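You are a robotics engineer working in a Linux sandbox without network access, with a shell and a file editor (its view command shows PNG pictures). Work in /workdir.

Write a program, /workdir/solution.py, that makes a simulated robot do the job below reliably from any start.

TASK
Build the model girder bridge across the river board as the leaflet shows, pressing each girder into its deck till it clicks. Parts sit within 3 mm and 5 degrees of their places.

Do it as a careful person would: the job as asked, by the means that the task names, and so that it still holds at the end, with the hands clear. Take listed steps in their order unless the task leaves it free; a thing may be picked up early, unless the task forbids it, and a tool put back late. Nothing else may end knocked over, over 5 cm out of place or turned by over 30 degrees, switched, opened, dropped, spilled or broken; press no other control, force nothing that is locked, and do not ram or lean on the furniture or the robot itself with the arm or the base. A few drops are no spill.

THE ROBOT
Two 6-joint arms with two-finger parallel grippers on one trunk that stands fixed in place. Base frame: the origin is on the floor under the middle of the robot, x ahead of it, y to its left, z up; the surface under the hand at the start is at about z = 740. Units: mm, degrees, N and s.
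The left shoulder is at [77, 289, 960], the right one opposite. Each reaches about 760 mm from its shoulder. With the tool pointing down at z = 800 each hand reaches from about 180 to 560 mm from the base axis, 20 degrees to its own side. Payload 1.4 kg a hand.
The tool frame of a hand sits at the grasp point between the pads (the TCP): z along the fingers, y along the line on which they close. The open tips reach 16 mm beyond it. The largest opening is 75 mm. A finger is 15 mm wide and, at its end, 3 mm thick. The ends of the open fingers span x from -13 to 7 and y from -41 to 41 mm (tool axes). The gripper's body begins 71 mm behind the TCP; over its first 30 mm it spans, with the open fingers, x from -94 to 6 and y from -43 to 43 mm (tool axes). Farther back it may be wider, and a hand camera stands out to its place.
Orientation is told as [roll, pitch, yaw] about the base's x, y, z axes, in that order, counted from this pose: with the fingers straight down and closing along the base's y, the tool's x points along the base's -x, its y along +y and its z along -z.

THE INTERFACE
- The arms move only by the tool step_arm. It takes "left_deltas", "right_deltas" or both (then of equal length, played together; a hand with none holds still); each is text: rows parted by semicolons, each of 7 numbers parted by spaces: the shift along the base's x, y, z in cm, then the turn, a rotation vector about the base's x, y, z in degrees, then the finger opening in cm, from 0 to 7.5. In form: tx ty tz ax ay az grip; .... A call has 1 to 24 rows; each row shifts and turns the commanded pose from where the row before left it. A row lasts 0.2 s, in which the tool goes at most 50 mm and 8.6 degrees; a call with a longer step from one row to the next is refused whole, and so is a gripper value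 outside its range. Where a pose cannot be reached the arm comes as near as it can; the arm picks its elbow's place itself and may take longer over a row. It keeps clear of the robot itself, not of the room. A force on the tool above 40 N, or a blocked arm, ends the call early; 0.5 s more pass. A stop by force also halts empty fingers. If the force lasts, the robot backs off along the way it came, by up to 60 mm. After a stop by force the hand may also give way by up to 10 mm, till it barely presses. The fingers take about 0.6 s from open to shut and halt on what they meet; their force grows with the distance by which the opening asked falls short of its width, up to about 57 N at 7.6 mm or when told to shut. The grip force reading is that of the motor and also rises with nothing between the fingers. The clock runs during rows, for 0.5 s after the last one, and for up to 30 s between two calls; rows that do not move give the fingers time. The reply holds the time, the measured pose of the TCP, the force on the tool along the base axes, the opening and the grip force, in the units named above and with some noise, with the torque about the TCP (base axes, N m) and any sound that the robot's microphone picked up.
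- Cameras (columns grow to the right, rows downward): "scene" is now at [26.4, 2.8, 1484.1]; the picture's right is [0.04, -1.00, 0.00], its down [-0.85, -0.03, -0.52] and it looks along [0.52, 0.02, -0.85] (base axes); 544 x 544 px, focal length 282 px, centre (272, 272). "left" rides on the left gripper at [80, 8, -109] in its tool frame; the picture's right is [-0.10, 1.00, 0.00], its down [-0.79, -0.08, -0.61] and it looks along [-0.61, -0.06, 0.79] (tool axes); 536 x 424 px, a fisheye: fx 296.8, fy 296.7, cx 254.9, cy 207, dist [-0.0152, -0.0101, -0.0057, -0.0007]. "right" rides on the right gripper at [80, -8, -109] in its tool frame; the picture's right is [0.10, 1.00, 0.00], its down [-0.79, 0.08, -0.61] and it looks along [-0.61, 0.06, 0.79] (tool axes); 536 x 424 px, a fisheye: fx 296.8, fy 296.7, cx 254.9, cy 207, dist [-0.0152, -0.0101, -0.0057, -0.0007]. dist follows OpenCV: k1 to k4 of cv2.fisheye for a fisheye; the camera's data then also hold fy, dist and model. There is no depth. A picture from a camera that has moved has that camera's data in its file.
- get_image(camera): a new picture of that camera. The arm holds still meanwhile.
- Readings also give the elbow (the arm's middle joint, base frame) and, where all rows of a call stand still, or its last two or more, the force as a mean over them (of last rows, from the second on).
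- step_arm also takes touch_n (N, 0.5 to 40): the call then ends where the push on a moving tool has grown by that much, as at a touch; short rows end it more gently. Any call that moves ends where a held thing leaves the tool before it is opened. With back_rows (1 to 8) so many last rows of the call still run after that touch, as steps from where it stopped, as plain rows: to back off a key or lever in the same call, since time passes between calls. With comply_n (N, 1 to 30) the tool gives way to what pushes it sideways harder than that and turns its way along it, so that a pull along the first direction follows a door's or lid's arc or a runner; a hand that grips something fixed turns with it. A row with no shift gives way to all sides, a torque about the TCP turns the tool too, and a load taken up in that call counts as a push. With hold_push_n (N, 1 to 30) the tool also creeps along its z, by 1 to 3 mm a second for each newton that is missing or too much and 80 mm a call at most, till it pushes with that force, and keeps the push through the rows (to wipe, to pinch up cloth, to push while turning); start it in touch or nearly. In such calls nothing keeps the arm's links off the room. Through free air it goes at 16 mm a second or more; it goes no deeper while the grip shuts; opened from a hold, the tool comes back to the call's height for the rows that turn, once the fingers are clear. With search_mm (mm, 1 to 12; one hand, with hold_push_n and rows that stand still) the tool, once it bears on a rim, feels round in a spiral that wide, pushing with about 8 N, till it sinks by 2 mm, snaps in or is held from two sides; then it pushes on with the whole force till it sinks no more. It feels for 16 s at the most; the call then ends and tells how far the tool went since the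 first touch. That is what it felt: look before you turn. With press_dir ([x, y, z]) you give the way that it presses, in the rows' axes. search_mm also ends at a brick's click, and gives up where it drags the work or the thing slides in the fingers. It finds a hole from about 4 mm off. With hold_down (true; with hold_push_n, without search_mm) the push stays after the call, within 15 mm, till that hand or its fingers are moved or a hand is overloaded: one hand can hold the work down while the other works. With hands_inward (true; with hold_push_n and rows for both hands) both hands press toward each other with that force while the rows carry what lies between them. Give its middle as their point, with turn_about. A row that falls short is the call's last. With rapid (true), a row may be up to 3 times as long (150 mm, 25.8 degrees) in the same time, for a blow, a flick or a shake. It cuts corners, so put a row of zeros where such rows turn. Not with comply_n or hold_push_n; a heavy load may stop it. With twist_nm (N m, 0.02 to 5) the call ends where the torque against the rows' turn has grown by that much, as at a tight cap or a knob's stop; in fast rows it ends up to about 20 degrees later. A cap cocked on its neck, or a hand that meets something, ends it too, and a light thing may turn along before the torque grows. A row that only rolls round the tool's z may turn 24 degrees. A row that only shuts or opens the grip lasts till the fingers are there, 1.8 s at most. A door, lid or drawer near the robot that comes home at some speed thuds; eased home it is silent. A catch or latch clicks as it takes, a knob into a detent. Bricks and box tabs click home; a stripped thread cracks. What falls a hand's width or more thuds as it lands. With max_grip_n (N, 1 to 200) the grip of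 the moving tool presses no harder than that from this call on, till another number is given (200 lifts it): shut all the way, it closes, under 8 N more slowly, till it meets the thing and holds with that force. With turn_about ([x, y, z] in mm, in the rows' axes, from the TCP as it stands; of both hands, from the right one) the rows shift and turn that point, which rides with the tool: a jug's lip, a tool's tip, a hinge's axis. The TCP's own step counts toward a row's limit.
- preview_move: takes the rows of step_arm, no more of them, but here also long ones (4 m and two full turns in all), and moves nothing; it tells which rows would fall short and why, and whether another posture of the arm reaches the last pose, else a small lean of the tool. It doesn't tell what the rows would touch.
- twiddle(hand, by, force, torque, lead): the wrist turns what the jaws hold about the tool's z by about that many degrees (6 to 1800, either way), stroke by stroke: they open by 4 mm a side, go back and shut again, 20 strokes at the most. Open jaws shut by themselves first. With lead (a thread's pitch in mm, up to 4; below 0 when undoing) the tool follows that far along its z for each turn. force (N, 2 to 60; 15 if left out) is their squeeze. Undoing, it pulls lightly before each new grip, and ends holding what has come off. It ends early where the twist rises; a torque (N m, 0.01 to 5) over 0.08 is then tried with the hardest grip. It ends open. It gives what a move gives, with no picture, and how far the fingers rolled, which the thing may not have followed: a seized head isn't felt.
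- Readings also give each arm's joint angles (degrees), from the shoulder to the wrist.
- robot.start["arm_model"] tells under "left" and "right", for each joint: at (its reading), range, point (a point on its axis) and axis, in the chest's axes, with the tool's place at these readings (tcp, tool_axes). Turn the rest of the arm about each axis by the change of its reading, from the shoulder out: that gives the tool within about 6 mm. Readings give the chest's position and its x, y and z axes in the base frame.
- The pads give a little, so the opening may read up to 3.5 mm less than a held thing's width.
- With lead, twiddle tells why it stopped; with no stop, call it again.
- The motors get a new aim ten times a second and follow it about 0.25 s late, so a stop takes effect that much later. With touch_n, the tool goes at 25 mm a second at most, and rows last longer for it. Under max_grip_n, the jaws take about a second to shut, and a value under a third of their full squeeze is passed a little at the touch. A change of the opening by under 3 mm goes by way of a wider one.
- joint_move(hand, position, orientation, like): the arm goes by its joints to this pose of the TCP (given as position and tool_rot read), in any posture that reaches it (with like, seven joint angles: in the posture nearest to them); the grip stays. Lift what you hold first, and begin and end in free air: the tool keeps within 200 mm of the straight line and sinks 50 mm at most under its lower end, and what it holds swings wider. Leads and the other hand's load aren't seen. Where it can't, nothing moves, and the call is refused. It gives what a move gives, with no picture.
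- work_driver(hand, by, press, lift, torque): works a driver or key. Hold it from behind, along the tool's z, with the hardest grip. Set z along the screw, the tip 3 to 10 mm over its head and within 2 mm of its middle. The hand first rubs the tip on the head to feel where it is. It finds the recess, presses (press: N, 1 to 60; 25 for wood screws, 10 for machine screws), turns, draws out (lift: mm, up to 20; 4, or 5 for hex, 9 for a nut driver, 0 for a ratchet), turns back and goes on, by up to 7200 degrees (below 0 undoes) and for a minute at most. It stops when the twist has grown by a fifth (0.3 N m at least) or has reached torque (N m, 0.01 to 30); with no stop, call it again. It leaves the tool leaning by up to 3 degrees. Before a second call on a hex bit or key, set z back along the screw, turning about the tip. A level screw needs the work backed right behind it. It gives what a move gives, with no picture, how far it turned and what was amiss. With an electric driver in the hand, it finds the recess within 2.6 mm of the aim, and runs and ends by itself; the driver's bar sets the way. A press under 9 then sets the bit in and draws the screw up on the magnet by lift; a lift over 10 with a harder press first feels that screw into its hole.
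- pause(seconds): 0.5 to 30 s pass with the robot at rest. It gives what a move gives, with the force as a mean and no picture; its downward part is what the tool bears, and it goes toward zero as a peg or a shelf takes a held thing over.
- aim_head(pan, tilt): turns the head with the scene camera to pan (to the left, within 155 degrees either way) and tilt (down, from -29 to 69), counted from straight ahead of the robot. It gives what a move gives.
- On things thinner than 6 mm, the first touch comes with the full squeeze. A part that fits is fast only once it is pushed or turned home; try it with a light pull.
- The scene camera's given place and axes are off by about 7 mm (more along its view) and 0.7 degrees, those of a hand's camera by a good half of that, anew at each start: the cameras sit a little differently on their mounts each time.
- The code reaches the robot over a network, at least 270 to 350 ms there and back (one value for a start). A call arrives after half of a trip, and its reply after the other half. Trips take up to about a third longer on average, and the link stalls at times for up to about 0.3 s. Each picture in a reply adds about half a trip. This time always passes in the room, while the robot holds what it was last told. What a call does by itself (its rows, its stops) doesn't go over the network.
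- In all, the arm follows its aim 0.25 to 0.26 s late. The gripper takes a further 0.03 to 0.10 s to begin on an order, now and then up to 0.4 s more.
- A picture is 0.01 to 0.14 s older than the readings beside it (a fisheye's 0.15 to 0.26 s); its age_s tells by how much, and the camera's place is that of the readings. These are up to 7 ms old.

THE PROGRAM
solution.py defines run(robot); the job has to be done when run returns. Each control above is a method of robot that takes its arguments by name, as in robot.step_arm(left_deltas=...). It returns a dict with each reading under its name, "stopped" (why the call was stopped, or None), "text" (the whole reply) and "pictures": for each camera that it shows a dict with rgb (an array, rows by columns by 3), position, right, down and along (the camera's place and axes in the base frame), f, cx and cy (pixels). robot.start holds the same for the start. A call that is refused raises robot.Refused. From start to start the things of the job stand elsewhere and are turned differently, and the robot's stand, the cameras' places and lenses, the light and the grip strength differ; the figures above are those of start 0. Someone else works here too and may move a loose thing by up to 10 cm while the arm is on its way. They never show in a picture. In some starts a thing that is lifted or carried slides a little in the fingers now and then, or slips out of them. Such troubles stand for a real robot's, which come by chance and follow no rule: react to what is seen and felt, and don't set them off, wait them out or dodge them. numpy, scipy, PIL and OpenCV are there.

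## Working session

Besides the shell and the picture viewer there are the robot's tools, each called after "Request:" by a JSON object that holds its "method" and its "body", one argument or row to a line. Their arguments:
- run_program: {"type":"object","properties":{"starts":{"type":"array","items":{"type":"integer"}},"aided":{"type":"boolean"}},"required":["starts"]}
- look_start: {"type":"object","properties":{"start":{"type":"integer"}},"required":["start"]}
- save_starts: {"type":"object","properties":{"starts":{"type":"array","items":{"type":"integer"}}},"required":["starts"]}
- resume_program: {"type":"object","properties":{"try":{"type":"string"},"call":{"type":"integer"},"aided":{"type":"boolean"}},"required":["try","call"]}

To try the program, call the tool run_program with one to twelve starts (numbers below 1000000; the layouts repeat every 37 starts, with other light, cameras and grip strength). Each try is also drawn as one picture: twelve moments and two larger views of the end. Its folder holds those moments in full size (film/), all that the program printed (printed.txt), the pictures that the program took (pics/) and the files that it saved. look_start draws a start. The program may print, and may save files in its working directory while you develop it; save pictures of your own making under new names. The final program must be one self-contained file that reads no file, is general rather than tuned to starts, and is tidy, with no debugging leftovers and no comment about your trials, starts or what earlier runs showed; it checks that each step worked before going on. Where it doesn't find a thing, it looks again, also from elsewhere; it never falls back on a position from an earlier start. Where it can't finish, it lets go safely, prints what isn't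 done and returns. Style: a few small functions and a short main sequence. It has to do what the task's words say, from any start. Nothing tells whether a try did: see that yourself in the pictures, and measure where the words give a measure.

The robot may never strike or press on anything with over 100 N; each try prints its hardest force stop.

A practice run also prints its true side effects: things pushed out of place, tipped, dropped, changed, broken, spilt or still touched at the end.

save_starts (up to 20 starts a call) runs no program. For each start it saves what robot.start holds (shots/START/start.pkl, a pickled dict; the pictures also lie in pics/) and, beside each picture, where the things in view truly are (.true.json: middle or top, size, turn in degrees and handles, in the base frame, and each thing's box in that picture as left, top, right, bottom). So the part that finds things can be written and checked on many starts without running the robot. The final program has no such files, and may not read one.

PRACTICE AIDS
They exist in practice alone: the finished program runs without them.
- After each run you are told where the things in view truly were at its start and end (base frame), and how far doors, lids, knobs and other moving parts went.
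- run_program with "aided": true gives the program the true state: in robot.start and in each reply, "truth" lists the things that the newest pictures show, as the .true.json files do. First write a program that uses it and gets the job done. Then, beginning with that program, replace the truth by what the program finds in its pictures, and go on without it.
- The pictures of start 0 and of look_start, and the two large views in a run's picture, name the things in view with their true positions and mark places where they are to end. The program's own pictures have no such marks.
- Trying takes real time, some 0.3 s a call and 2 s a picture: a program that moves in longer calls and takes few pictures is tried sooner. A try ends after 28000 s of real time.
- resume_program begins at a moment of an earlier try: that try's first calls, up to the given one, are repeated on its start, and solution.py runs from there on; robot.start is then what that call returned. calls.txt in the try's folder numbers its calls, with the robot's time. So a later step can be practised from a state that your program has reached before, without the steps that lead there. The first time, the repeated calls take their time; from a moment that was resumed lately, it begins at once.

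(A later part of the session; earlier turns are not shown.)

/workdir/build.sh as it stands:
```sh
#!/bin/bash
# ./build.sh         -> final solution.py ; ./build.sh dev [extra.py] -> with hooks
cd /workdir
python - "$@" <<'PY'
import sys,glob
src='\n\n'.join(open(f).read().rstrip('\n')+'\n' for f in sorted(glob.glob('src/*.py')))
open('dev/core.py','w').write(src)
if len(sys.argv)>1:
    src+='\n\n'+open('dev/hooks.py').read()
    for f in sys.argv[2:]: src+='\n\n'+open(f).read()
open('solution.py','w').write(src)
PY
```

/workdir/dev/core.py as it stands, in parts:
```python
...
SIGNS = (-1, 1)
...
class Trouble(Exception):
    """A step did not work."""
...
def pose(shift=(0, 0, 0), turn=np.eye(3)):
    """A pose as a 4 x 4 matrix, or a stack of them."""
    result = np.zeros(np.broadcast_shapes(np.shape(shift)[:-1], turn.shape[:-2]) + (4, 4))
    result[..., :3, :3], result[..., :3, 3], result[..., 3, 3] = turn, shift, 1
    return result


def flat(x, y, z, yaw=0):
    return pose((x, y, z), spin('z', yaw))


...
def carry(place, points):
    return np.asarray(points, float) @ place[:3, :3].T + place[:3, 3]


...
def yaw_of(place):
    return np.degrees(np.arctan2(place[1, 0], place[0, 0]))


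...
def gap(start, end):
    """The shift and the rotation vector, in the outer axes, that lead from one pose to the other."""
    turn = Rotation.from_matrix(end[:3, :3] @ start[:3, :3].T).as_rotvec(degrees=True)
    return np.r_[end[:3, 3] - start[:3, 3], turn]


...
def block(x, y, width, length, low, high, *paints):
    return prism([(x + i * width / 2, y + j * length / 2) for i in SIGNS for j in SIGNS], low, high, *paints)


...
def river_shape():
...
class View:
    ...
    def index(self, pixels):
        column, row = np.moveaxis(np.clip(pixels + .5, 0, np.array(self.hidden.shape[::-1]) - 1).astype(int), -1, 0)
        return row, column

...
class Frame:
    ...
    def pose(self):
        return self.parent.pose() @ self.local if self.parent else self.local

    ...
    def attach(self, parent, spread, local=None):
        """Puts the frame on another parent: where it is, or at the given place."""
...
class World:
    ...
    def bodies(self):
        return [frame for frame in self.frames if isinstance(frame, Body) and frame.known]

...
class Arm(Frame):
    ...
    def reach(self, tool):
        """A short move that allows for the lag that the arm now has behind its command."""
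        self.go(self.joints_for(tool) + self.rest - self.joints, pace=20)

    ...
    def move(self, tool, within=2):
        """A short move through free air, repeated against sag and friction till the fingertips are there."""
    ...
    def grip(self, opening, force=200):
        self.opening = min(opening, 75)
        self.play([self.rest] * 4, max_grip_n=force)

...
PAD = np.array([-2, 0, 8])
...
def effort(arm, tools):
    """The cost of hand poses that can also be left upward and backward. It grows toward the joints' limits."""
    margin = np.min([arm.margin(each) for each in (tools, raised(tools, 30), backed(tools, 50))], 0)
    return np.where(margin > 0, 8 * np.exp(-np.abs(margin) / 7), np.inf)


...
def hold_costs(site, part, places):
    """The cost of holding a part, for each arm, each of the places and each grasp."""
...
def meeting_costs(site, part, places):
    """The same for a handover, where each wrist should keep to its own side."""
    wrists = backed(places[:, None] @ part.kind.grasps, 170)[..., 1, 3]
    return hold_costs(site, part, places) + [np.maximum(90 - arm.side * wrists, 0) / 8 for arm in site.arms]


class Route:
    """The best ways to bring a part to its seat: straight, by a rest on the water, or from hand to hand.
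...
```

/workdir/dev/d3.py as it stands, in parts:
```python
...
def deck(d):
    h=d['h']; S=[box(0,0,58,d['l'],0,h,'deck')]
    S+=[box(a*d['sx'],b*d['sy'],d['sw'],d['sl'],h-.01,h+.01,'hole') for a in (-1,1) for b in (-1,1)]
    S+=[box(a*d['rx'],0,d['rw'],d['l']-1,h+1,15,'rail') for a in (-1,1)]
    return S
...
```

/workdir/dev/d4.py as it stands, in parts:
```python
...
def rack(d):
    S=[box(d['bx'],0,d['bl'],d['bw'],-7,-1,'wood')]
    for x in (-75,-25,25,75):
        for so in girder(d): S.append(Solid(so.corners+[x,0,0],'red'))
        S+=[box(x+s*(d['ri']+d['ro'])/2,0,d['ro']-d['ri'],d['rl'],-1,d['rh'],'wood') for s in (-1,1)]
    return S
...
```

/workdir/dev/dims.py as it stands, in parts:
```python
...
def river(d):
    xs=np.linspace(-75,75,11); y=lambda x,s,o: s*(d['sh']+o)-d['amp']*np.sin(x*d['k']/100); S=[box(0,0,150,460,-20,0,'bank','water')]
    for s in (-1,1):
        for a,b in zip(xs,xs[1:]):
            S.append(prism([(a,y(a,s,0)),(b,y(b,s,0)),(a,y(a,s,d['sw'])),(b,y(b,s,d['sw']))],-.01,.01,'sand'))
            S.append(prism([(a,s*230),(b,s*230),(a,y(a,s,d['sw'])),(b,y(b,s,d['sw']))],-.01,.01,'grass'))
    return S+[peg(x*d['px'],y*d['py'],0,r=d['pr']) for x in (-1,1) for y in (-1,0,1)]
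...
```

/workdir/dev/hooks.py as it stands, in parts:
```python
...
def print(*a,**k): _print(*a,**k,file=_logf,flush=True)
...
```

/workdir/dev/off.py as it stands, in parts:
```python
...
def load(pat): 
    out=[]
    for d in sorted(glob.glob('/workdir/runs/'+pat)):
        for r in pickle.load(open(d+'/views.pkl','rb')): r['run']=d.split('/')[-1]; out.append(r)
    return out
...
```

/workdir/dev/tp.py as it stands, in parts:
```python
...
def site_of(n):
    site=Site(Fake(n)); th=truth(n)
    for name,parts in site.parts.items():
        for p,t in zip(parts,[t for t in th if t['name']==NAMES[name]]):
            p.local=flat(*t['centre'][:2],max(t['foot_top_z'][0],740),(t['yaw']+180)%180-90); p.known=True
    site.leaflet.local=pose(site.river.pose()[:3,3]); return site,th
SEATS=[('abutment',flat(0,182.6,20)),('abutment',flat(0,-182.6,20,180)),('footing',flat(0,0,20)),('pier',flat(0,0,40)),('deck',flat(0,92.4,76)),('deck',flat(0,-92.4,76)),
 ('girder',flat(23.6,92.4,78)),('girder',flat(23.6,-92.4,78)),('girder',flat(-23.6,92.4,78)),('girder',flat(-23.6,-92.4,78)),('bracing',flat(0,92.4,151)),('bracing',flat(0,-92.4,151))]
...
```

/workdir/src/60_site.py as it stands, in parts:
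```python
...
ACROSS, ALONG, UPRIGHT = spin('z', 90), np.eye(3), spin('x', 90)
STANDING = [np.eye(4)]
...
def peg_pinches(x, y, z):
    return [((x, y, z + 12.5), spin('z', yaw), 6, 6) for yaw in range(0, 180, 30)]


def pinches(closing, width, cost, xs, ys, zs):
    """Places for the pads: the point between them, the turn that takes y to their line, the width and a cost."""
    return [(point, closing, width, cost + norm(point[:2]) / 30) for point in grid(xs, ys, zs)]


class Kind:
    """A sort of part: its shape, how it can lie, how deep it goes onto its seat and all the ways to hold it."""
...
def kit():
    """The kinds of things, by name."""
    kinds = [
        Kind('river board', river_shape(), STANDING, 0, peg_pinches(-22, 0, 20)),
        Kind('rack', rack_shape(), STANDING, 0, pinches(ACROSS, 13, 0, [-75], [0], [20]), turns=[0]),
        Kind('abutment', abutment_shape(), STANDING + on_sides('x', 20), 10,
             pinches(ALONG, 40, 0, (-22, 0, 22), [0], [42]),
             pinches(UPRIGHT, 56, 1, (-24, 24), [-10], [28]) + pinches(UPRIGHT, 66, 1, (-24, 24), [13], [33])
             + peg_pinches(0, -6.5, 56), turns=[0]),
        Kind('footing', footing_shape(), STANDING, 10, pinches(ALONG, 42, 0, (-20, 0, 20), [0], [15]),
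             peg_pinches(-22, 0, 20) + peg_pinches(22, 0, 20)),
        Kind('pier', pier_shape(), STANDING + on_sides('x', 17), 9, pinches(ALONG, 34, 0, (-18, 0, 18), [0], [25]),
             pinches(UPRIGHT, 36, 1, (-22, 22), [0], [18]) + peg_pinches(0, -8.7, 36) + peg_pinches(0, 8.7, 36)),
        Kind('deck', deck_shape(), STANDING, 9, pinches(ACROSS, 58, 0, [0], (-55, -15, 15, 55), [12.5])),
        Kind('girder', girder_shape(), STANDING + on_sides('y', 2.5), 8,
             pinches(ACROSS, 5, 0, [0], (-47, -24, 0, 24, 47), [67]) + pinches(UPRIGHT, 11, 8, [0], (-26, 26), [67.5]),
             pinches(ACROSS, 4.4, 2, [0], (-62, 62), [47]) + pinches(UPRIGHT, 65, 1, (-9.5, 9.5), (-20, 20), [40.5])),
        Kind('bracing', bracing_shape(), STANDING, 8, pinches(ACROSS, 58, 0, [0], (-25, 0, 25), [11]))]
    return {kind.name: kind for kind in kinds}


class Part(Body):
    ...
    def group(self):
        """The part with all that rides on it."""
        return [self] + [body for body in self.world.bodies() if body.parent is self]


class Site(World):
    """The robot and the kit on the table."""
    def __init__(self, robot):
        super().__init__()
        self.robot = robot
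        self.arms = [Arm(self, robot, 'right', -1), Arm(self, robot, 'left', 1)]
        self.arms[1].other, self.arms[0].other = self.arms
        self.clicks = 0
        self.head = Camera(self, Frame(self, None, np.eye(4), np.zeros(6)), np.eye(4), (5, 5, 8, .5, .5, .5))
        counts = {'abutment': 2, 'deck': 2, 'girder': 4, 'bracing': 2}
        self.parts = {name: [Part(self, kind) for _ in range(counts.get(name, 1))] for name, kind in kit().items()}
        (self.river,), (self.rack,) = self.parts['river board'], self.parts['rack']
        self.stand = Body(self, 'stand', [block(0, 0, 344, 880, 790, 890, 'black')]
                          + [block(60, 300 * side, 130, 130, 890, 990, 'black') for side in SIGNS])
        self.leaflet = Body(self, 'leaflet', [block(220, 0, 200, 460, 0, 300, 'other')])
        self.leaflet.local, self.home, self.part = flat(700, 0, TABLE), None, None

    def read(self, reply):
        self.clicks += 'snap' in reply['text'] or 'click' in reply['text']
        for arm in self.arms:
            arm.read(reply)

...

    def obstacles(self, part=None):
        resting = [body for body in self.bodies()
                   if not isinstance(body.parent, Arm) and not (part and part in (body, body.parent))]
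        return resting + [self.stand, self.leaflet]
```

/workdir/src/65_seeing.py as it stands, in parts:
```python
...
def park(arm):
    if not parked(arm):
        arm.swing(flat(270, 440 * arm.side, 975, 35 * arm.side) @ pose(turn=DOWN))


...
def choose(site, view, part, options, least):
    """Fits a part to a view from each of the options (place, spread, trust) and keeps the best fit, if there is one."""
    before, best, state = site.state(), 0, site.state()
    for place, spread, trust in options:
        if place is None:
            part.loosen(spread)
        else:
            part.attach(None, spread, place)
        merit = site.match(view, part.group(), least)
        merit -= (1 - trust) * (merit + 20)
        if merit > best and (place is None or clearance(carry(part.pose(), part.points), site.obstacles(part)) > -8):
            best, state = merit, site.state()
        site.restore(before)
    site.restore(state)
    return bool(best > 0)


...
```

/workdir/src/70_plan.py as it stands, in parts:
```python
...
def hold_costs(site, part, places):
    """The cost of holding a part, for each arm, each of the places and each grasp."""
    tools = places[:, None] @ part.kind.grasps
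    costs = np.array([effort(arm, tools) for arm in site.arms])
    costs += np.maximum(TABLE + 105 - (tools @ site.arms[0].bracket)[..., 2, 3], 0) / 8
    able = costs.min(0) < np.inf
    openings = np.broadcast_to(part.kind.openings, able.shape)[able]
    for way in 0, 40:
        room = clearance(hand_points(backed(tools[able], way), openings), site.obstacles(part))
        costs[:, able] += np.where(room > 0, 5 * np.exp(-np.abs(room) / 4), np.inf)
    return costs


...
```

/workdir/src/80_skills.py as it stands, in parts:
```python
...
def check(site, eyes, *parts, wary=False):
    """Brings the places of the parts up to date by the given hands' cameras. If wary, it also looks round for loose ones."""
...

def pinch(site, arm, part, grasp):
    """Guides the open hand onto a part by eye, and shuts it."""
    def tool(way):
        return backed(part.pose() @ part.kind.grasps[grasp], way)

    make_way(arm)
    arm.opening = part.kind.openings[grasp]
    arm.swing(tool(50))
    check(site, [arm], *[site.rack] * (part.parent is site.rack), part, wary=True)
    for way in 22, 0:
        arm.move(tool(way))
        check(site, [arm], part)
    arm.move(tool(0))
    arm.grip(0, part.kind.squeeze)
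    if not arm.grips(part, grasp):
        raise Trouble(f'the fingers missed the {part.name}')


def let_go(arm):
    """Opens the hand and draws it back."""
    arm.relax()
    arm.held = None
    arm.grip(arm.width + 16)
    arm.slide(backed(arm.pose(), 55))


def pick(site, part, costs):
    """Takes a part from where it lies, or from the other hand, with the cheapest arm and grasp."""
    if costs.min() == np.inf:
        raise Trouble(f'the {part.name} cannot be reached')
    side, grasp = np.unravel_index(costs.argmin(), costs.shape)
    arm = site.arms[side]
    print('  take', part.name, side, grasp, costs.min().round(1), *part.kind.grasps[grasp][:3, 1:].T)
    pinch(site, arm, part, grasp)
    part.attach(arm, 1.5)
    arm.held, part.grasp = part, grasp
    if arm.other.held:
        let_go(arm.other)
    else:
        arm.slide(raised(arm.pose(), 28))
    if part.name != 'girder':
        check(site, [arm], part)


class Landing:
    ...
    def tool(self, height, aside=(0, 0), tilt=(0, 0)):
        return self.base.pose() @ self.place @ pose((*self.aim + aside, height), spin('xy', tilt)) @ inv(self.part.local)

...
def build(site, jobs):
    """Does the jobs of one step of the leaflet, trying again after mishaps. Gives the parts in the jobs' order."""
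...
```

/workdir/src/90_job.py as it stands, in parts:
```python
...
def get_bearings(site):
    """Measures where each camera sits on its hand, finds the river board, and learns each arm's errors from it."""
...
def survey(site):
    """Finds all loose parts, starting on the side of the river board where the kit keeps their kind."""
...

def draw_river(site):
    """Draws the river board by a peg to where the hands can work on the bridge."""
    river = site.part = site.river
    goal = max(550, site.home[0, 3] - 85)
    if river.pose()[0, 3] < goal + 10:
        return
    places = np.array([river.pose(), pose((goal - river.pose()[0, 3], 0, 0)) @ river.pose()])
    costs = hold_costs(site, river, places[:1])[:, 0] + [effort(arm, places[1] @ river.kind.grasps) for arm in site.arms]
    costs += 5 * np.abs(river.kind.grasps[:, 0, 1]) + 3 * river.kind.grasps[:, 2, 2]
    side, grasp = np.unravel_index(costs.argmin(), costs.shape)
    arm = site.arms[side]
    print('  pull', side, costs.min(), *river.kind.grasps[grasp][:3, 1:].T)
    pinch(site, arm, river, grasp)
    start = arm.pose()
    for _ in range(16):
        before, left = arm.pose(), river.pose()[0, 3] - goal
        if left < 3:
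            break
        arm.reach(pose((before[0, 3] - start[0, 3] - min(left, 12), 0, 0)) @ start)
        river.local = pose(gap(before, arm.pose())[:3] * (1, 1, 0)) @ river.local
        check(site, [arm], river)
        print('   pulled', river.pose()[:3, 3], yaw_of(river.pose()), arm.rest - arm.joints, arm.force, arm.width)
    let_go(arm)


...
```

```bash
cd /workdir/dev; cat > tr.py <<'E'
from tp import *
def desc(k,g,P=np.eye(4)):
    G=P@k.grasps[g]; return 'pad%s z%s x%s'%(carry(k.grasps[g],PAD),G[:3,2],G[:3,0])
for n in map(int,sys.argv[1:]):
    site,th=site_of(n); x0=site.river.local[0,3]; R=site.river.local
    if x0>560:
        pull=x0-max(550,x0-85); R[0,3]-=pull
        db=[t for t in th if t['name']=='deck board']
        g=(x0-75-(db[0]['centre'][0]+80)) if db else 45
        for p in site.parts['deck']+site.parts['bracing']: p.local[0,3]-=max(0,pull-g)
        site.rack.local[0,3]-=pull
    for x,g in zip((-75,-25,25,75),site.parts['girder']): g.attach(site.rack,1,flat(x,0,7)); g.known=True
    used={k:list(v) for k,v in site.parts.items()}; out=''; more=''
    for name,seat in SEATS:
        t=time.time(); ps=used[name]
        if not ps[0].known: out+=' %s?'%name[:3]; continue
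        r=Route(site,ps[0],site.river,seat)
        cs=[hold_costs(site,p,p.pose()[None])[:,0]+r.onward if p.known else np.full((2,2),np.inf) for p in ps]; k=int(np.argmin([c.min() for c in cs])); p=ps.pop(k); a,g=np.unravel_index(cs[k].argmin(),cs[k].shape)
        what,place=r.stops[r.options[a,:,g].argmin()]
        out+=' %s %.0f%s%s'%(name[:3],cs[k].min(),'RL'[a],what[0])
        if what=='meeting':
            m=meeting_costs(site,p,place[None])[:,0]; h=hold_costs(site,p,place[None])[:,0]; c=m[1-a]+r.onward[1-a]+p.kind.clash[g]; g2=c.argmin()
            more+='\n    %s pick %.1f | give %s %.1f/%.1f | take %s %.1f/%.1f | onward %.1f'%(name,cs[k].min()-r.onward[a,g],desc(p.kind,g,place),h[a,g],m[a,g],desc(p.kind,g2,place),h[1-a,g2],m[1-a,g2],r.onward[1-a,g2])
        p.attach(site.river,0,seat); p.known=True
    print(n,out+more,flush=True)
E
(python tr.py 4 13 22 2 & python tr.py 1 9 5 26; wait)
```

```text
1  abu 0Ls abu 14Lr foo 5Ls pie 2Ls dec 2Ls dec infRs gir 9Ls gir 15Ls gir 15Rm gir 7Rs bra 3Ls bra 35Rm
    girder pick 1.4 | give pad[ 0.  0. 67.] z[ 0.   0.6 -0.8] x[-0.  -0.8 -0.6] 0.0/0.0 | take pad[ 0. 47. 67.] z[-0.  -0.8 -0.6] x[ 0.   0.6 -0.8] 0.0/0.0 | onward 1.9
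    bracing pick 0.2 | give pad[  0. -25.  11.] z[ 0.   0.3 -0.9] x[-0.  -0.9 -0.3] 0.4/0.7 | take pad[ 0. 25. 11.] z[-0. -1.  0.] x[-0. -0. -1.] 8.5/8.5 | onward 13.0
4  abu 0Ls abu 11Lr foo 10Ls pie 0Ls dec 1Ls dec 1Rs gir 1Rs gir 0Rs gir 0Rs gir 0Rs bra infRs bra infRs
9  abu 0Ls abu 16Lr foo 16Ls pie 3Rs dec 6Ls dec infRs gir 7Rs gir 6Rs gir 5Rs gir 5Rs bra 8Rs bra 14Rs
13  abu 0Ls abu 10Lr foo 2Ls pie 1Ls dec 1Ls dec 13Rs gir 4Rs gir 1Rs gir 1Rs gir 1Rs bra 4Ls bra 3Rs
5  abu 0Ls abu 11Lr foo 10Ls pie 4Ls dec 2Ls dec 3Rs gir 19Rm gir 1Rs gir 16Rm gir 4Rs bra 9Ls bra 3Rs
    girder pick 2.2 | give pad[ 0. 47. 67.] z[ 0.   0.6 -0.8] x[-0.  -0.8 -0.6] 0.1/0.1 | take pad[ 0.  0. 67.] z[-0.  -0.9 -0.3] x[ 0.   0.3 -0.9] 0.4/0.4 | onward 2.7
    girder pick 1.0 | give pad[ 0. 47. 67.] z[ 0.   0.5 -0.9] x[-0.  -0.9 -0.5] 0.2/0.2 | take pad[  0. -24.  67.] z[-0.  -0.9 -0.5] x[ 0.   0.5 -0.9] 0.1/0.1 | onward 1.5
22  abu 0Ls abu 5Ls foo 2Ls pie 0Ls dec 1Ls dec 4Rs gir 10Ls gir 4Rs gir 19Rm gir 4Rs bra 3Ls bra 9Rs
    girder pick 2.6 | give pad[  0. -47.  67.] z[ 0.   0.5 -0.9] x[-0.  -0.9 -0.5] 0.2/0.2 | take pad[ 0. 24. 67.] z[-0.  -0.8 -0.6] x[ 0.   0.6 -0.8] 0.0/0.0 | onward 2.7
26  abu 0Ls abu 14Lr foo 2Ls pie 0Ls dec 3Ls dec infRs gir 31Lm gir 6Rs gir 24Rm gir 3Rs bra 35Lm bra 3Ls
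    girder pick 2.8 | give pad[ 0. 47. 67.] z[ 0.7 -0.4 -0.6] x[-0.6  0.3 -0.8] 0.0/0.0 | take pad[  0.  -26.   67.5] z[ 0.  1. -0.] x[-1.  0. -0.] 4.0/4.0 | onward 10.2
    girder pick 2.8 | give pad[  0. -47.  67.] z[ 0.   0.8 -0.6] x[-0.  -0.6 -0.8] 0.0/0.0 | take pad[ 0.  0. 67.] z[-0.  -0.6 -0.8] x[ 0.   0.8 -0.6] 0.0/0.0 | onward 7.1
    bracing pick 0.2 | give pad[ 0. 25. 11.] z[-0.  -0.3 -0.9] x[ 0.   0.9 -0.3] 0.4/0.7 | take pad[  0. -25.  11.] z[0. 1. 0.] x[ 0.  0. -1.] 8.5/8.5 | onward 12.4
2  abu 0Ls abu 11Lr foo 17Lr pie 1Ls dec 1Ls dec 1Ls gir 2Ls gir 1Rs gir 4Ls gir 0Rs bra 2Ls bra 4Ls
```

```bash
cd /workdir/dev; cat > tq.py <<'E'
from tp import *
for n in map(int,sys.argv[1:]):
    site,th=site_of(n); x0=site.river.local[0,3]; R=site.river.local
    if x0>560:
        pull=x0-max(550,x0-85); R[0,3]-=pull
        db=[t for t in th if t['name']=='deck board']
        g=(x0-75-(db[0]['centre'][0]+80)) if db else 45
        for p in site.parts['deck']+site.parts['bracing']: p.local[0,3]-=max(0,pull-g)
    print(n,'river',R[:3,3],yaw_of(R).round())
    for name in 'deck','bracing':
        for p in site.parts[name]:
            if p.known:
                c=hold_costs(site,p,p.pose()[None])[:,0]; T=p.pose()@p.kind.grasps
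                print('  ',name,p.local[:3,3],yaw_of(p.local).round(),'pick',c.min(1),(c<30).sum(1),'reach only',[(effort(a,T)<30).sum() for a in site.arms])
    for p in sum(site.parts.values(),[]): p.known=p is site.river
    used={k:list(v) for k,v in site.parts.items()}
    for name,seat in SEATS:
        p=used[name].pop(); seats=np.array([seat@flat(0,0,0,t) for t in p.kind.turns])
        c=(hold_costs(site,p,site.river.pose()@seats)).min(1)
        if name in('deck','bracing'): print('   seat',name,seat[1,3],c.min(1),(c<30).sum(1))
        p.attach(site.river,0,seat); p.known=True
E
python tq.py 4 1 9 26
```

```text
4 river [452. -23. 740.] 1.0
   deck [ 282. -127.  753.] -1.0 pick [0.1 0.1] [50 18] reach only [np.int64(67), np.int64(30)]
   deck [284.  89. 753.] -1.0 pick [0.1 0.1] [21 47] reach only [np.int64(31), np.int64(61)]
   bracing [197. -94. 753.] -1.0 pick [inf inf] [0 0] reach only [np.int64(34), np.int64(25)]
   bracing [198.  56. 753.] -1.0 pick [inf inf] [0 0] reach only [np.int64(25), np.int64(31)]
   seat deck 92.4 [0. 0.] [36 82]
   seat deck -92.4 [0.1 0.3] [84 14]
   seat bracing 92.4 [0.5 0.5] [30 84]
   seat bracing -92.4 [0.5 0.5] [92 10]
1 river [550.  35. 740.] 6.0
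   deck [438. -78. 753.] 0.0 pick [0.1 0.8] [47 13] reach only [np.int64(66), np.int64(27)]
   deck [438. 138. 753.] 0.0 pick [inf inf] [0 0] reach only [np.int64(22), np.int64(75)]
   bracing [352. -45. 753.] 0.0 pick [0.1 0.2] [27 16] reach only [np.int64(38), np.int64(28)]
   bracing [352. 105. 753.] 0.0 pick [0.2 0.1] [13 39] reach only [np.int64(25), np.int64(58)]
   seat deck 92.4 [5.1 0.1] [ 8 80]
   seat deck -92.4 [2.3 0.9] [18  2]
   seat bracing 92.4 [8.5 0.6] [ 6 72]
   seat bracing -92.4 [ 3.2 12.2] [6 2]
9 river [562. -81. 740.] -3.0
   deck [ 450. -178.  753.] 0.0 pick [inf inf] [0 0] reach only [np.int64(77), np.int64(19)]
   deck [450.  38. 753.] 0.0 pick [1.5 0.8] [17 27] reach only [np.int64(32), np.int64(54)]
   bracing [ 364. -145.  753.] 0.0 pick [0.1 0.2] [45 10] reach only [np.int64(62), np.int64(22)]
   bracing [364.   5. 753.] 0.0 pick [0.2 0.2] [18 21] reach only [np.int64(30), np.int64(31)]
   seat deck 92.4 [0.6 1.8] [30 26]
   seat deck -92.4 [0.6 inf] [70  0]
   seat bracing 92.4 [6.6 1.2] [20 28]
   seat bracing -92.4 [ 2.3 11.8] [22  2]
26 river [550. 139. 740.] 1.0
   deck [445.  22. 753.] 5.0 pick [inf inf] [0 0] reach only [np.int64(44), np.int64(39)]
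   deck [425. 237. 753.] 5.0 pick [7.4 0.2] [ 1 63] reach only [np.int64(18), np.int64(79)]
   bracing [356.  47. 753.] 5.0 pick [0.2 0.1] [19 20] reach only [np.int64(28), np.int64(32)]
   bracing [343. 196. 753.] 5.0 pick [0.5 0.1] [ 7 47] reach only [np.int64(20), np.int64(63)]
   seat deck 92.4 [inf 1.1] [ 0 66]
   seat deck -92.4 [1.1 0.7] [26 30]
   seat bracing 92.4 [11.5  inf] [2 0]
   seat bracing -92.4 [0.8 2.6] [22 28]
```

```bash
cd /workdir; ls shots/4/pics runs | head -80; python - <<'E'
import cv2,numpy as np
ims=[cv2.imread(f'shots/{n}/pics/000_scene.png') for n in (4,2,15,23)]
cv2.imwrite('v/a.png',np.vstack([np.hstack(ims[:2]),np.hstack(ims[2:])]))
import json
for n in range(37):
    th={}
    for c in ['scene','left','right']:
        for t in json.load(open(f'/workdir/shots/{n}/pics/000_{c}.true.json'))['things']: th[(t['name'],tuple(t['centre']))]=t
    print(n,[t['centre'][:2] for t in th.values() if t['name']=='top bracing'],end='; ')
E
```

```text
runs:
002_start1
004_start4
005_start4
006_start0
007_start5
008_start5
009_start18
010_start18
011_start18
012_start1
012_start13
012_start17
012_start24
012_start27
012_start3
012_start30
012_start9
013_start18
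014_start18
015_start18
016_start18
017_start18
018_start18
019_start0
019_start4
020_start0
020_start4
021_start13
021_start22
021_start4
021_start5

shots/4/pics:
000_left.json
000_left.png
000_left.true.json
000_right.json
000_right.png
000_right.true.json
000_scene.json
000_scene.png
000_scene.true.json
0 [[342.0, -45.0], [342.0, 105.0]]; 1 [[392.0, -45.0], [392.0, 105.0]]; 2 [[242.0, 55.0], [242.0, 205.0]]; 3 [[342.0, -145.0], [342.0, 5.0]]; 4 [[197.0, -94.0], [198.0, 56.0]]; 5 [[342.0, -95.0], [342.0, 55.0]]; 6 [[342.0, 5.0], [342.0, 155.0]]; 7 [[342.0, -45.0], [342.0, 105.0]]; 8 [[343.0, 1.0], [340.0, 151.0]]; 9 [[392.0, -145.0], [392.0, 5.0]]; 10 [[352.0, -48.0], [347.0, 101.0]]; 11 [[341.0, -49.0], [336.0, 101.0]]; 12 [[242.0, 55.0], [242.0, 205.0]]; 13 [[242.0, -95.0], [242.0, 55.0]]; 14 [[350.0, -98.0], [347.0, 52.0]]; 15 [[242.0, 5.0], [242.0, 155.0]]; 16 [[342.0, -95.0], [342.0, 55.0]]; 17 [[336.0, -92.0], [342.0, 58.0]]; 18 [[264.0, -98.0], [255.0, 52.0]]; 19 [[344.0, -151.0], [331.0, -2.0]]; 20 [[342.0, -45.0], [342.0, 105.0]]; 21 [[406.0, -39.0], [413.0, 110.0]]; 22 [[290.0, 1.0], [288.0, 151.0]]; 23 [[242.0, -95.0], [242.0, 55.0]]; 24 [[392.0, -45.0], [392.0, 105.0]]; 25 [[342.0, 5.0], [342.0, 155.0]]; 26 [[356.0, 47.0], [343.0, 196.0]]; 27 [[343.0, -143.0], [339.0, 7.0]]; 28 [[342.0, 55.0], [342.0, 205.0]]; 29 [[342.0, -95.0], [342.0, 55.0]]; 30 [[292.0, -95.0], [292.0, 55.0]]; 31 [[342.0, 5.0], [342.0, 155.0]]; 32 [[342.0, -145.0], [342.0, 5.0]]; 33 [[342.0, -95.0], [342.0, 55.0]]; 34 [[366.0, 4.0], [361.0, 154.0]]; 35 [[354.0, -95.0], [351.0, 55.0]]; 36 [[292.0, 55.0], [292.0, 205.0]]; 
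```

View /workdir/v/a.png

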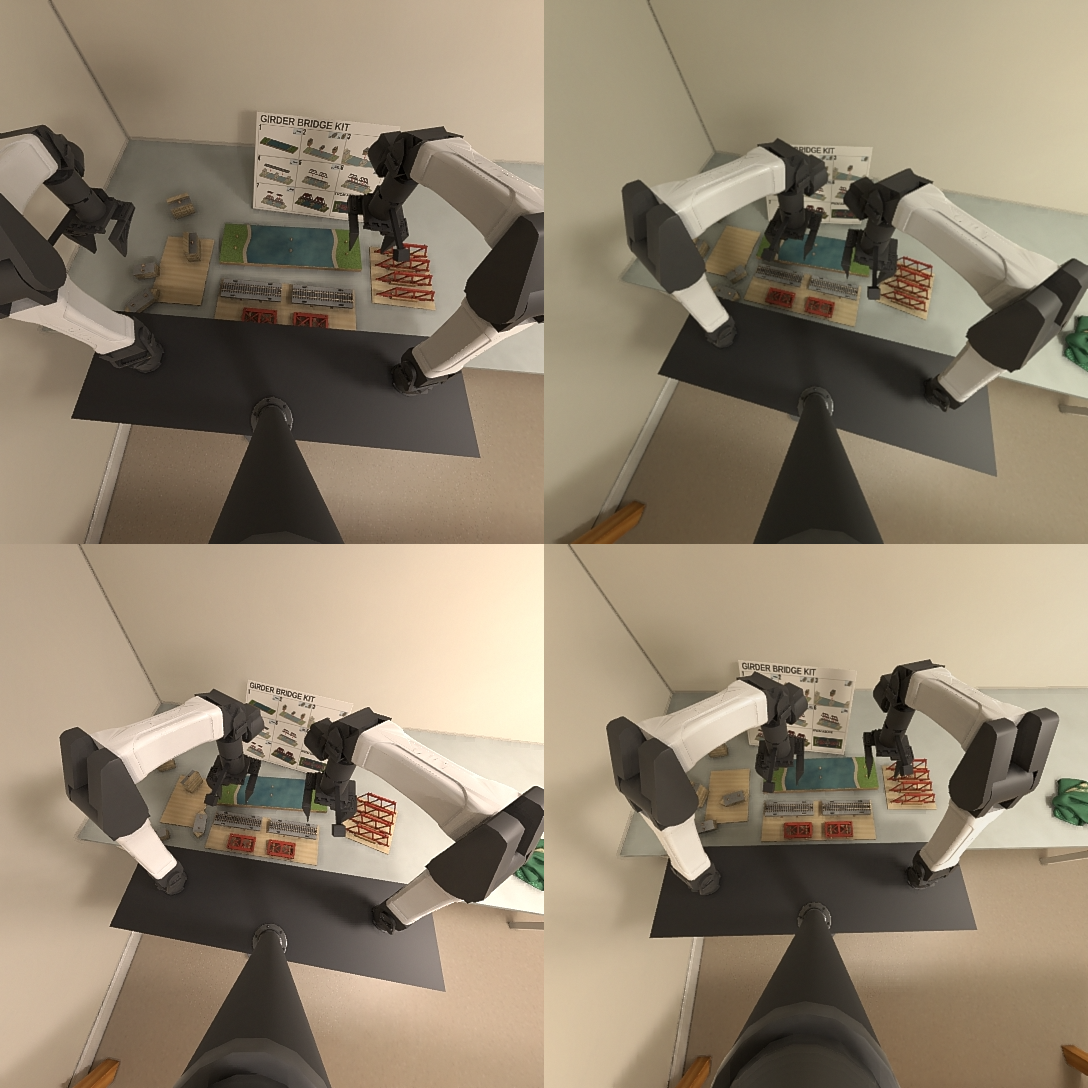

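```bash
cd /workdir; python - <<'E'
import json,numpy as np
for n,pts in (4,[(71,418),(479,457),(220,319),(360,331)]),(23,[(650-544,937-544),(976-544,929-544),(666-544,848-544),(900-544,845-544)]),(0,[(23,510),(534,529),(170,374),(400,368)]):
    c=json.load(open(f'shots/{n}/pics/000_scene.json'))
    for u,v in pts:
        r=np.array(c['along'])+np.array(c['right'])*(u-c['cx'])/c['f']+np.array(c['down'])*(v-c['cy'])/c['f']; p=np.array(c['position'])
        print(n,(u,v),(p+r*(893-p[2])/r[2]).round())
E
```

```text
4 (71, 418) [-62. 401. 893.]
4 (479, 457) [ -66. -394.  893.]
4 (220, 319) [160. 137. 893.]
4 (360, 331) [ 156. -186.  893.]
23 (106, 393) [-67. 407. 893.]
23 (432, 385) [ -73. -395.  893.]
23 (122, 304) [153. 419. 893.]
23 (356, 301) [ 143. -245.  893.]
0 (23, 510) [-81. 402. 893.]
0 (534, 529) [ -73. -415.  893.]
0 (170, 374) [138. 212. 893.]
0 (400, 368) [ 168. -252.  893.]
```

```bash
cd /workdir; python - <<'E'
def sub(p,a,b):
    s=open(p).read(); assert s.count(a)==1,(p,a,s.count(a)); open(p,'w').write(s.replace(a,b))
p='src/60_site.py'
sub(p,"Kind('river board', river_shape(), STANDING, 0, peg_pinches(-22, 0, 20)),","Kind('river board', river_shape(), STANDING, 0, peg_pinches(-22, 0, 20), pinches(ALONG, 61, 0, [-88], [0], [21])),")
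sub(p,"pinches(ACROSS, 13, 0, [-75], [0], [20]), turns=[0]),","pinches(ACROSS, 13, 0, (-75, -25), [0], [20]), turns=[0]),")
sub(p,"pinches(ACROSS, 58, 0, [0], (-25, 0, 25), [11]))]","pinches(ACROSS, 58, 0, [0], (-25, 0, 25), [11])\n             + pinches(ALONG, 5.8, 6, [0], [0], [11]) + pinches(ACROSS, 9, 8, (-23.6, 23.6), (-24, 24), [11]))]")
sub(p,"block(0, 0, 344, 880, 790, 890, 'black')","block(0, 0, 324, 860, 790, 893, 'black')")
sub(p,'''    def obstacles(self, part=None):
        resting = [body for body in self.bodies()
                   if not isinstance(body.parent, Arm) and not (part and part in (body, body.parent))]
''','''    def obstacles(self, *but):
        resting = [body for body in self.bodies() if not isinstance(body.parent, Arm) and body not in but]
''')
sub('src/65_seeing.py',"site.obstacles(part)) > -8","site.obstacles(*part.group())) > -8")
sub('src/70_plan.py',"np.where(room > 0, 5 * np.exp(-np.abs(room) / 4), np.inf)","np.where(room > -3, 5 * np.exp(-np.abs(room) / 4) - 10 * np.minimum(room, 0), np.inf)")
p='src/80_skills.py'
sub(p,'''def pinch(site, arm, part, grasp):
    """Guides the open hand onto a part by eye, and shuts it."""
''','''def guide(site, arm, part, grasp):
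    """Guides the open hand onto a part by eye."""
''')
sub(p,'''    arm.move(tool(0))
    arm.grip(0, part.kind.squeeze)
''','''    arm.move(tool(0))


def pinch(site, arm, part, grasp):
    guide(site, arm, part, grasp)
    arm.grip(0, part.kind.squeeze)
''')
s=open('src/90_job.py').read()
s=s[:s.index('def draw_river')]+'''def shift(site, board, *goals):
    """Slides a board along x to each of the goals in turn. It is held by a peg or a rail, or else pushed at its side."""
    kind, site.part = board.kind, board
    ends = pose((goals[0] - board.pose()[0, 3], 0, 0)) @ board.pose() @ kind.grasps
    costs = hold_costs(site, board, board.pose()[None])[:, 0] + [effort(arm, ends) for arm in site.arms] + kind.costs
    if board is site.river and goals[0] < board.pose()[0, 3]:
        costs += np.where(kind.firm, 5 * np.abs(kind.grasps[:, 0, 1]) + 3 * kind.grasps[:, 2, 2], np.inf)
    arm, grasp = cheapest(site, board, costs)
    (pinch if kind.firm[grasp] else guide)(site, arm, board, grasp)
    start = arm.pose()
    for goal in goals:
        for _ in range(16):
            before, left = arm.pose(), goal - board.pose()[0, 3]
            if abs(left) < 2.5:
                break
            arm.reach(pose((before[0, 3] - start[0, 3] + np.clip(left, -12, 12), 0, 0)) @ start)
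            board.local = pose(gap(before, arm.pose())[:3] * (1, 1, 0)) @ board.local
            check(site, [arm], board)
            print('   shifted', board.pose()[:3, 3], yaw_of(board.pose()), arm.rest - arm.joints, arm.force, arm.width)
    let_go(arm)


def draw_near(site, board, goal):
    """Draws a far board nearer, and a little back again to leave room beside it."""
    board.home = board.pose()[0, 3]
    goal = max(goal, board.home - 82)
    if board.home > goal + 18:
        shift(site, board, goal - 8, goal)


def put_back(site, board):
    if board.pose()[0, 3] < board.home - 38:
        shift(site, board, board.home - 20)


def run(robot):
    site = Site(robot)
    get_bearings(site)
    river, rack = site.river, site.rack
    draw_near(site, river, 535)
    survey(site)
    build(site, [('abutment', river, flat(0, -182.6, 20, 180)), ('abutment', river, flat(0, 182.6, 20)), ('footing', river, flat(0, 0, 20))])
    build(site, [('pier', river, flat(0, 0, 40))])
    decks = build(site, [('deck', river, flat(0, 92 * sign, 76)) for sign in SIGNS])
    build(site, [('girder', deck, flat(23.5 * np.sign(deck.local[0, 0]), 0, 2)) for deck in decks])
    draw_near(site, rack, 485)
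    build(site, [('girder', deck, flat(-23.5 * np.sign(deck.local[0, 0]), 0, 2)) for deck in decks])
    build(site, [('bracing', deck, flat(0, 0, 75)) for deck in decks])
    put_back(site, rack)
    put_back(site, river)
    for arm in site.arms:
        park(arm)
'''
open('src/90_job.py','w').write(s)
sub(p,'''def pick(site, part, costs):
    """Takes a part from where it lies, or from the other hand, with the cheapest arm and grasp."""
    if costs.min() == np.inf:
        raise Trouble(f'the {part.name} cannot be reached')
    side, grasp = np.unravel_index(costs.argmin(), costs.shape)
    arm = site.arms[side]
    print('  take', part.name, side, grasp, costs.min().round(1), *part.kind.grasps[grasp][:3, 1:].T)
''','''def cheapest(site, part, costs):
    """The arm and the grasp with the least cost."""
    if costs.min() == np.inf:
        raise Trouble(f'the {part.name} cannot be reached')
    side, grasp = np.unravel_index(costs.argmin(), costs.shape)
    print('  take', part.name, side, grasp, costs.min().round(1), carry(part.kind.grasps[grasp], PAD), *part.kind.grasps[grasp][:3, 1:3].T)
    return site.arms[side], grasp


def pick(site, part, costs):
    """Takes a part from where it lies, or from the other hand."""
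    arm, grasp = cheapest(site, part, costs)
''')
E
./build.sh dev; cd dev; sed -i 's/if x0>560:/if x0>553:/; s/pull=x0-max(550,x0-85); R\[0,3\]-=pull/pull=x0-max(535,x0-82); R[0,3]-=pull/; s/max(0,pull-g)/max(0,pull+8-g)/' tr.py
cat >> tr.py <<'E'
    k=site.river.kind; c=hold_costs(site,site.river,site.river.pose()[None])[:,0]+k.costs; a,g=np.unravel_index(c.argmin(),c.shape); print('    push',a,c.min().round(1),desc(k,g))
E
python - <<'E'
s=open('tr.py').read()
s=s.replace("""        p.attach(site.river,0,seat)""","""        if name=='bracing': more+='\\n    bracing '+desc(p.kind,g)
        p.attach(site.river,0,seat)""")
open('tr.py','w').write(s)
E
(python tr.py 4 13 22 2 & python tr.py 1 9 5 26; wait)
```

```text
1  abu 0Ls abu 14Lr foo 5Ls pie 2Ls dec 2Ls dec 20Rm gir 9Ls gir 15Ls gir 15Rm gir 8Rs bra 3Ls bra 12Rs
    deck pick 3.4 | give pad[  0.  -55.   12.5] z[ 0.   0.3 -0.9] x[-0.  -0.9 -0.3] 0.3/0.3 | take pad[ 0.  55.  12.5] z[-0.  -0.6 -0.8] x[ 0.   0.8 -0.6] 0.0/0.0 | onward 2.9
    girder pick 1.4 | give pad[ 0.  0. 67.] z[ 0.   0.6 -0.8] x[-0.  -0.8 -0.6] 0.1/0.1 | take pad[ 0. 47. 67.] z[-0.  -0.8 -0.6] x[ 0.   0.6 -0.8] 0.0/0.0 | onward 1.9
    bracing pad[ 0. 25. 11.] z[-0.  -0.6 -0.8] x[-0.  -0.8  0.6]
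    bracing pad[ 0.  0. 11.] z[ 0.5  0.  -0.9] x[-0.9  0.  -0.5]
4  abu 0Ls abu 11Lr foo 6Ls pie 0Ls dec 1Ls dec 1Rs gir 1Rs gir 0Rs gir 0Rs gir 0Rs bra 12Ls bra 11Rs
    bracing pad[23.6 24.  11. ] z[-0.  -0.3 -0.9] x[ 0.   0.9 -0.3]
    bracing pad[23.6 24.  11. ] z[-0.  -0.3 -0.9] x[-0.  -0.9  0.3]
    push 1 6.4 pad[-88.   0.  21.] z[ 0.5  0.  -0.9] x[-0.9  0.  -0.5]
9  abu 0Ls abu 16Lr foo 16Ls pie 3Rs dec 6Ls dec 4Rs gir 7Rs gir 8Rs gir 5Rs gir 6Rs bra 8Rs bra 7Rs
    bracing pad[  0. -25.  11.] z[ 0.   0.6 -0.8] x[0.  0.8 0.6]
    bracing pad[ 0.  0. 11.] z[ 0.3  0.  -0.9] x[-0.9  0.  -0.3]
    push 1 6.4 pad[-88.   0.  21.] z[ 0.5  0.  -0.9] x[-0.9  0.  -0.5]
13  abu 0Ls abu 10Lr foo 2Ls pie 1Ls dec 1Ls dec 10Rs gir 4Rs gir 1Rs gir 1Rs gir 1Rs bra 3Ls bra 2Rs
    bracing pad[ 0.  0. 11.] z[ 0.   0.3 -0.9] x[0.  0.9 0.3]
    bracing pad[ 0.  0. 11.] z[-0.  -0.5 -0.9] x[-0.  -0.9  0.5]
    push 0 6.3 pad[-88.   0.  21.] z[ 0.5  0.  -0.9] x[-0.9  0.  -0.5]
5  abu 0Ls abu 11Lr foo 6Ls pie 4Ls dec 3Ls dec 4Rs gir 16Rs gir 1Rs gir 7Rs gir 2Rs bra 7Ls bra 3Rs
    bracing pad[ 0. 25. 11.] z[-0.  -0.6 -0.8] x[-0.  -0.8  0.6]
    bracing pad[  0. -25.  11.] z[ 0.   0.6 -0.8] x[0.  0.8 0.6]
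    push 0 6.4 pad[-88.   0.  21.] z[ 0.5  0.  -0.9] x[-0.9  0.  -0.5]
22  abu 0Ls abu 5Ls foo 2Ls pie 0Ls dec 1Ls dec 4Rs gir 10Ls gir 4Rs gir 19Rm gir 4Rs bra 3Ls bra 9Rs
    girder pick 2.6 | give pad[  0. -47.  67.] z[ 0.   0.5 -0.9] x[-0.  -0.9 -0.5] 0.2/0.2 | take pad[ 0. 24. 67.] z[-0.  -0.8 -0.6] x[ 0.   0.6 -0.8] 0.0/0.0 | onward 2.7
    bracing pad[ 0.  0. 11.] z[-0.  -0.6 -0.8] x[-0.  -0.8  0.6]
    bracing pad[  0. -25.  11.] z[ 0.   0.6 -0.8] x[-0.  -0.8 -0.6]
    push 0 6.4 pad[-88.   0.  21.] z[ 0.5  0.  -0.9] x[-0.9  0.  -0.5]
26  abu 0Ls abu 13Lr foo 2Ls pie 0Ls dec 2Ls dec 6Ls gir 30Lm gir 5Rs gir 21Rm gir 1Rs bra 7Ls bra 3Ls
    girder pick 0.8 | give pad[ 0. 47. 67.] z[ 0.6 -0.3 -0.8] x[-0.7  0.4 -0.6] 0.0/1.1 | take pad[  0.  -26.   67.5] z[ 0.  1. -0.] x[-1.  0. -0.] 3.8/3.8 | onward 10.3
    girder pick 2.8 | give pad[  0. -47.  67.] z[ 0.   0.8 -0.6] x[-0.  -0.6 -0.8] 0.0/0.0 | take pad[ 0.  0. 67.] z[-0.  -0.6 -0.8] x[ 0.   0.8 -0.6] 0.0/0.0 | onward 4.3
    bracing pad[ 0.  0. 11.] z[ 0.3  0.  -0.9] x[-0.9  0.  -0.3]
    bracing pad[ 0. 25. 11.] z[-0.  -0.5 -0.9] x[-0.  -0.9  0.5]
    push 1 6.4 pad[-88.   0.  21.] z[ 0.5  0.  -0.9] x[-0.9  0.  -0.5]
    push 1 6.4 pad[-88.   0.  21.] z[ 0.5  0.  -0.9] x[-0.9  0.  -0.5]
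2  abu 0Ls abu 11Lr foo 15Lr pie 0Ls dec 1Ls dec 1Ls gir 2Ls gir 1Rs gir 4Ls gir 0Rs bra 2Ls bra 4Ls
    bracing pad[ 0.  0. 11.] z[ 0.   0.5 -0.9] x[0.  0.9 0.5]
    bracing pad[ 0.  0. 11.] z[-0.  -0.3 -0.9] x[ 0.   0.9 -0.3]
    push 0 6.3 pad[-88.   0.  21.] z[ 0.5  0.  -0.9] x[-0.9  0.  -0.5]
```

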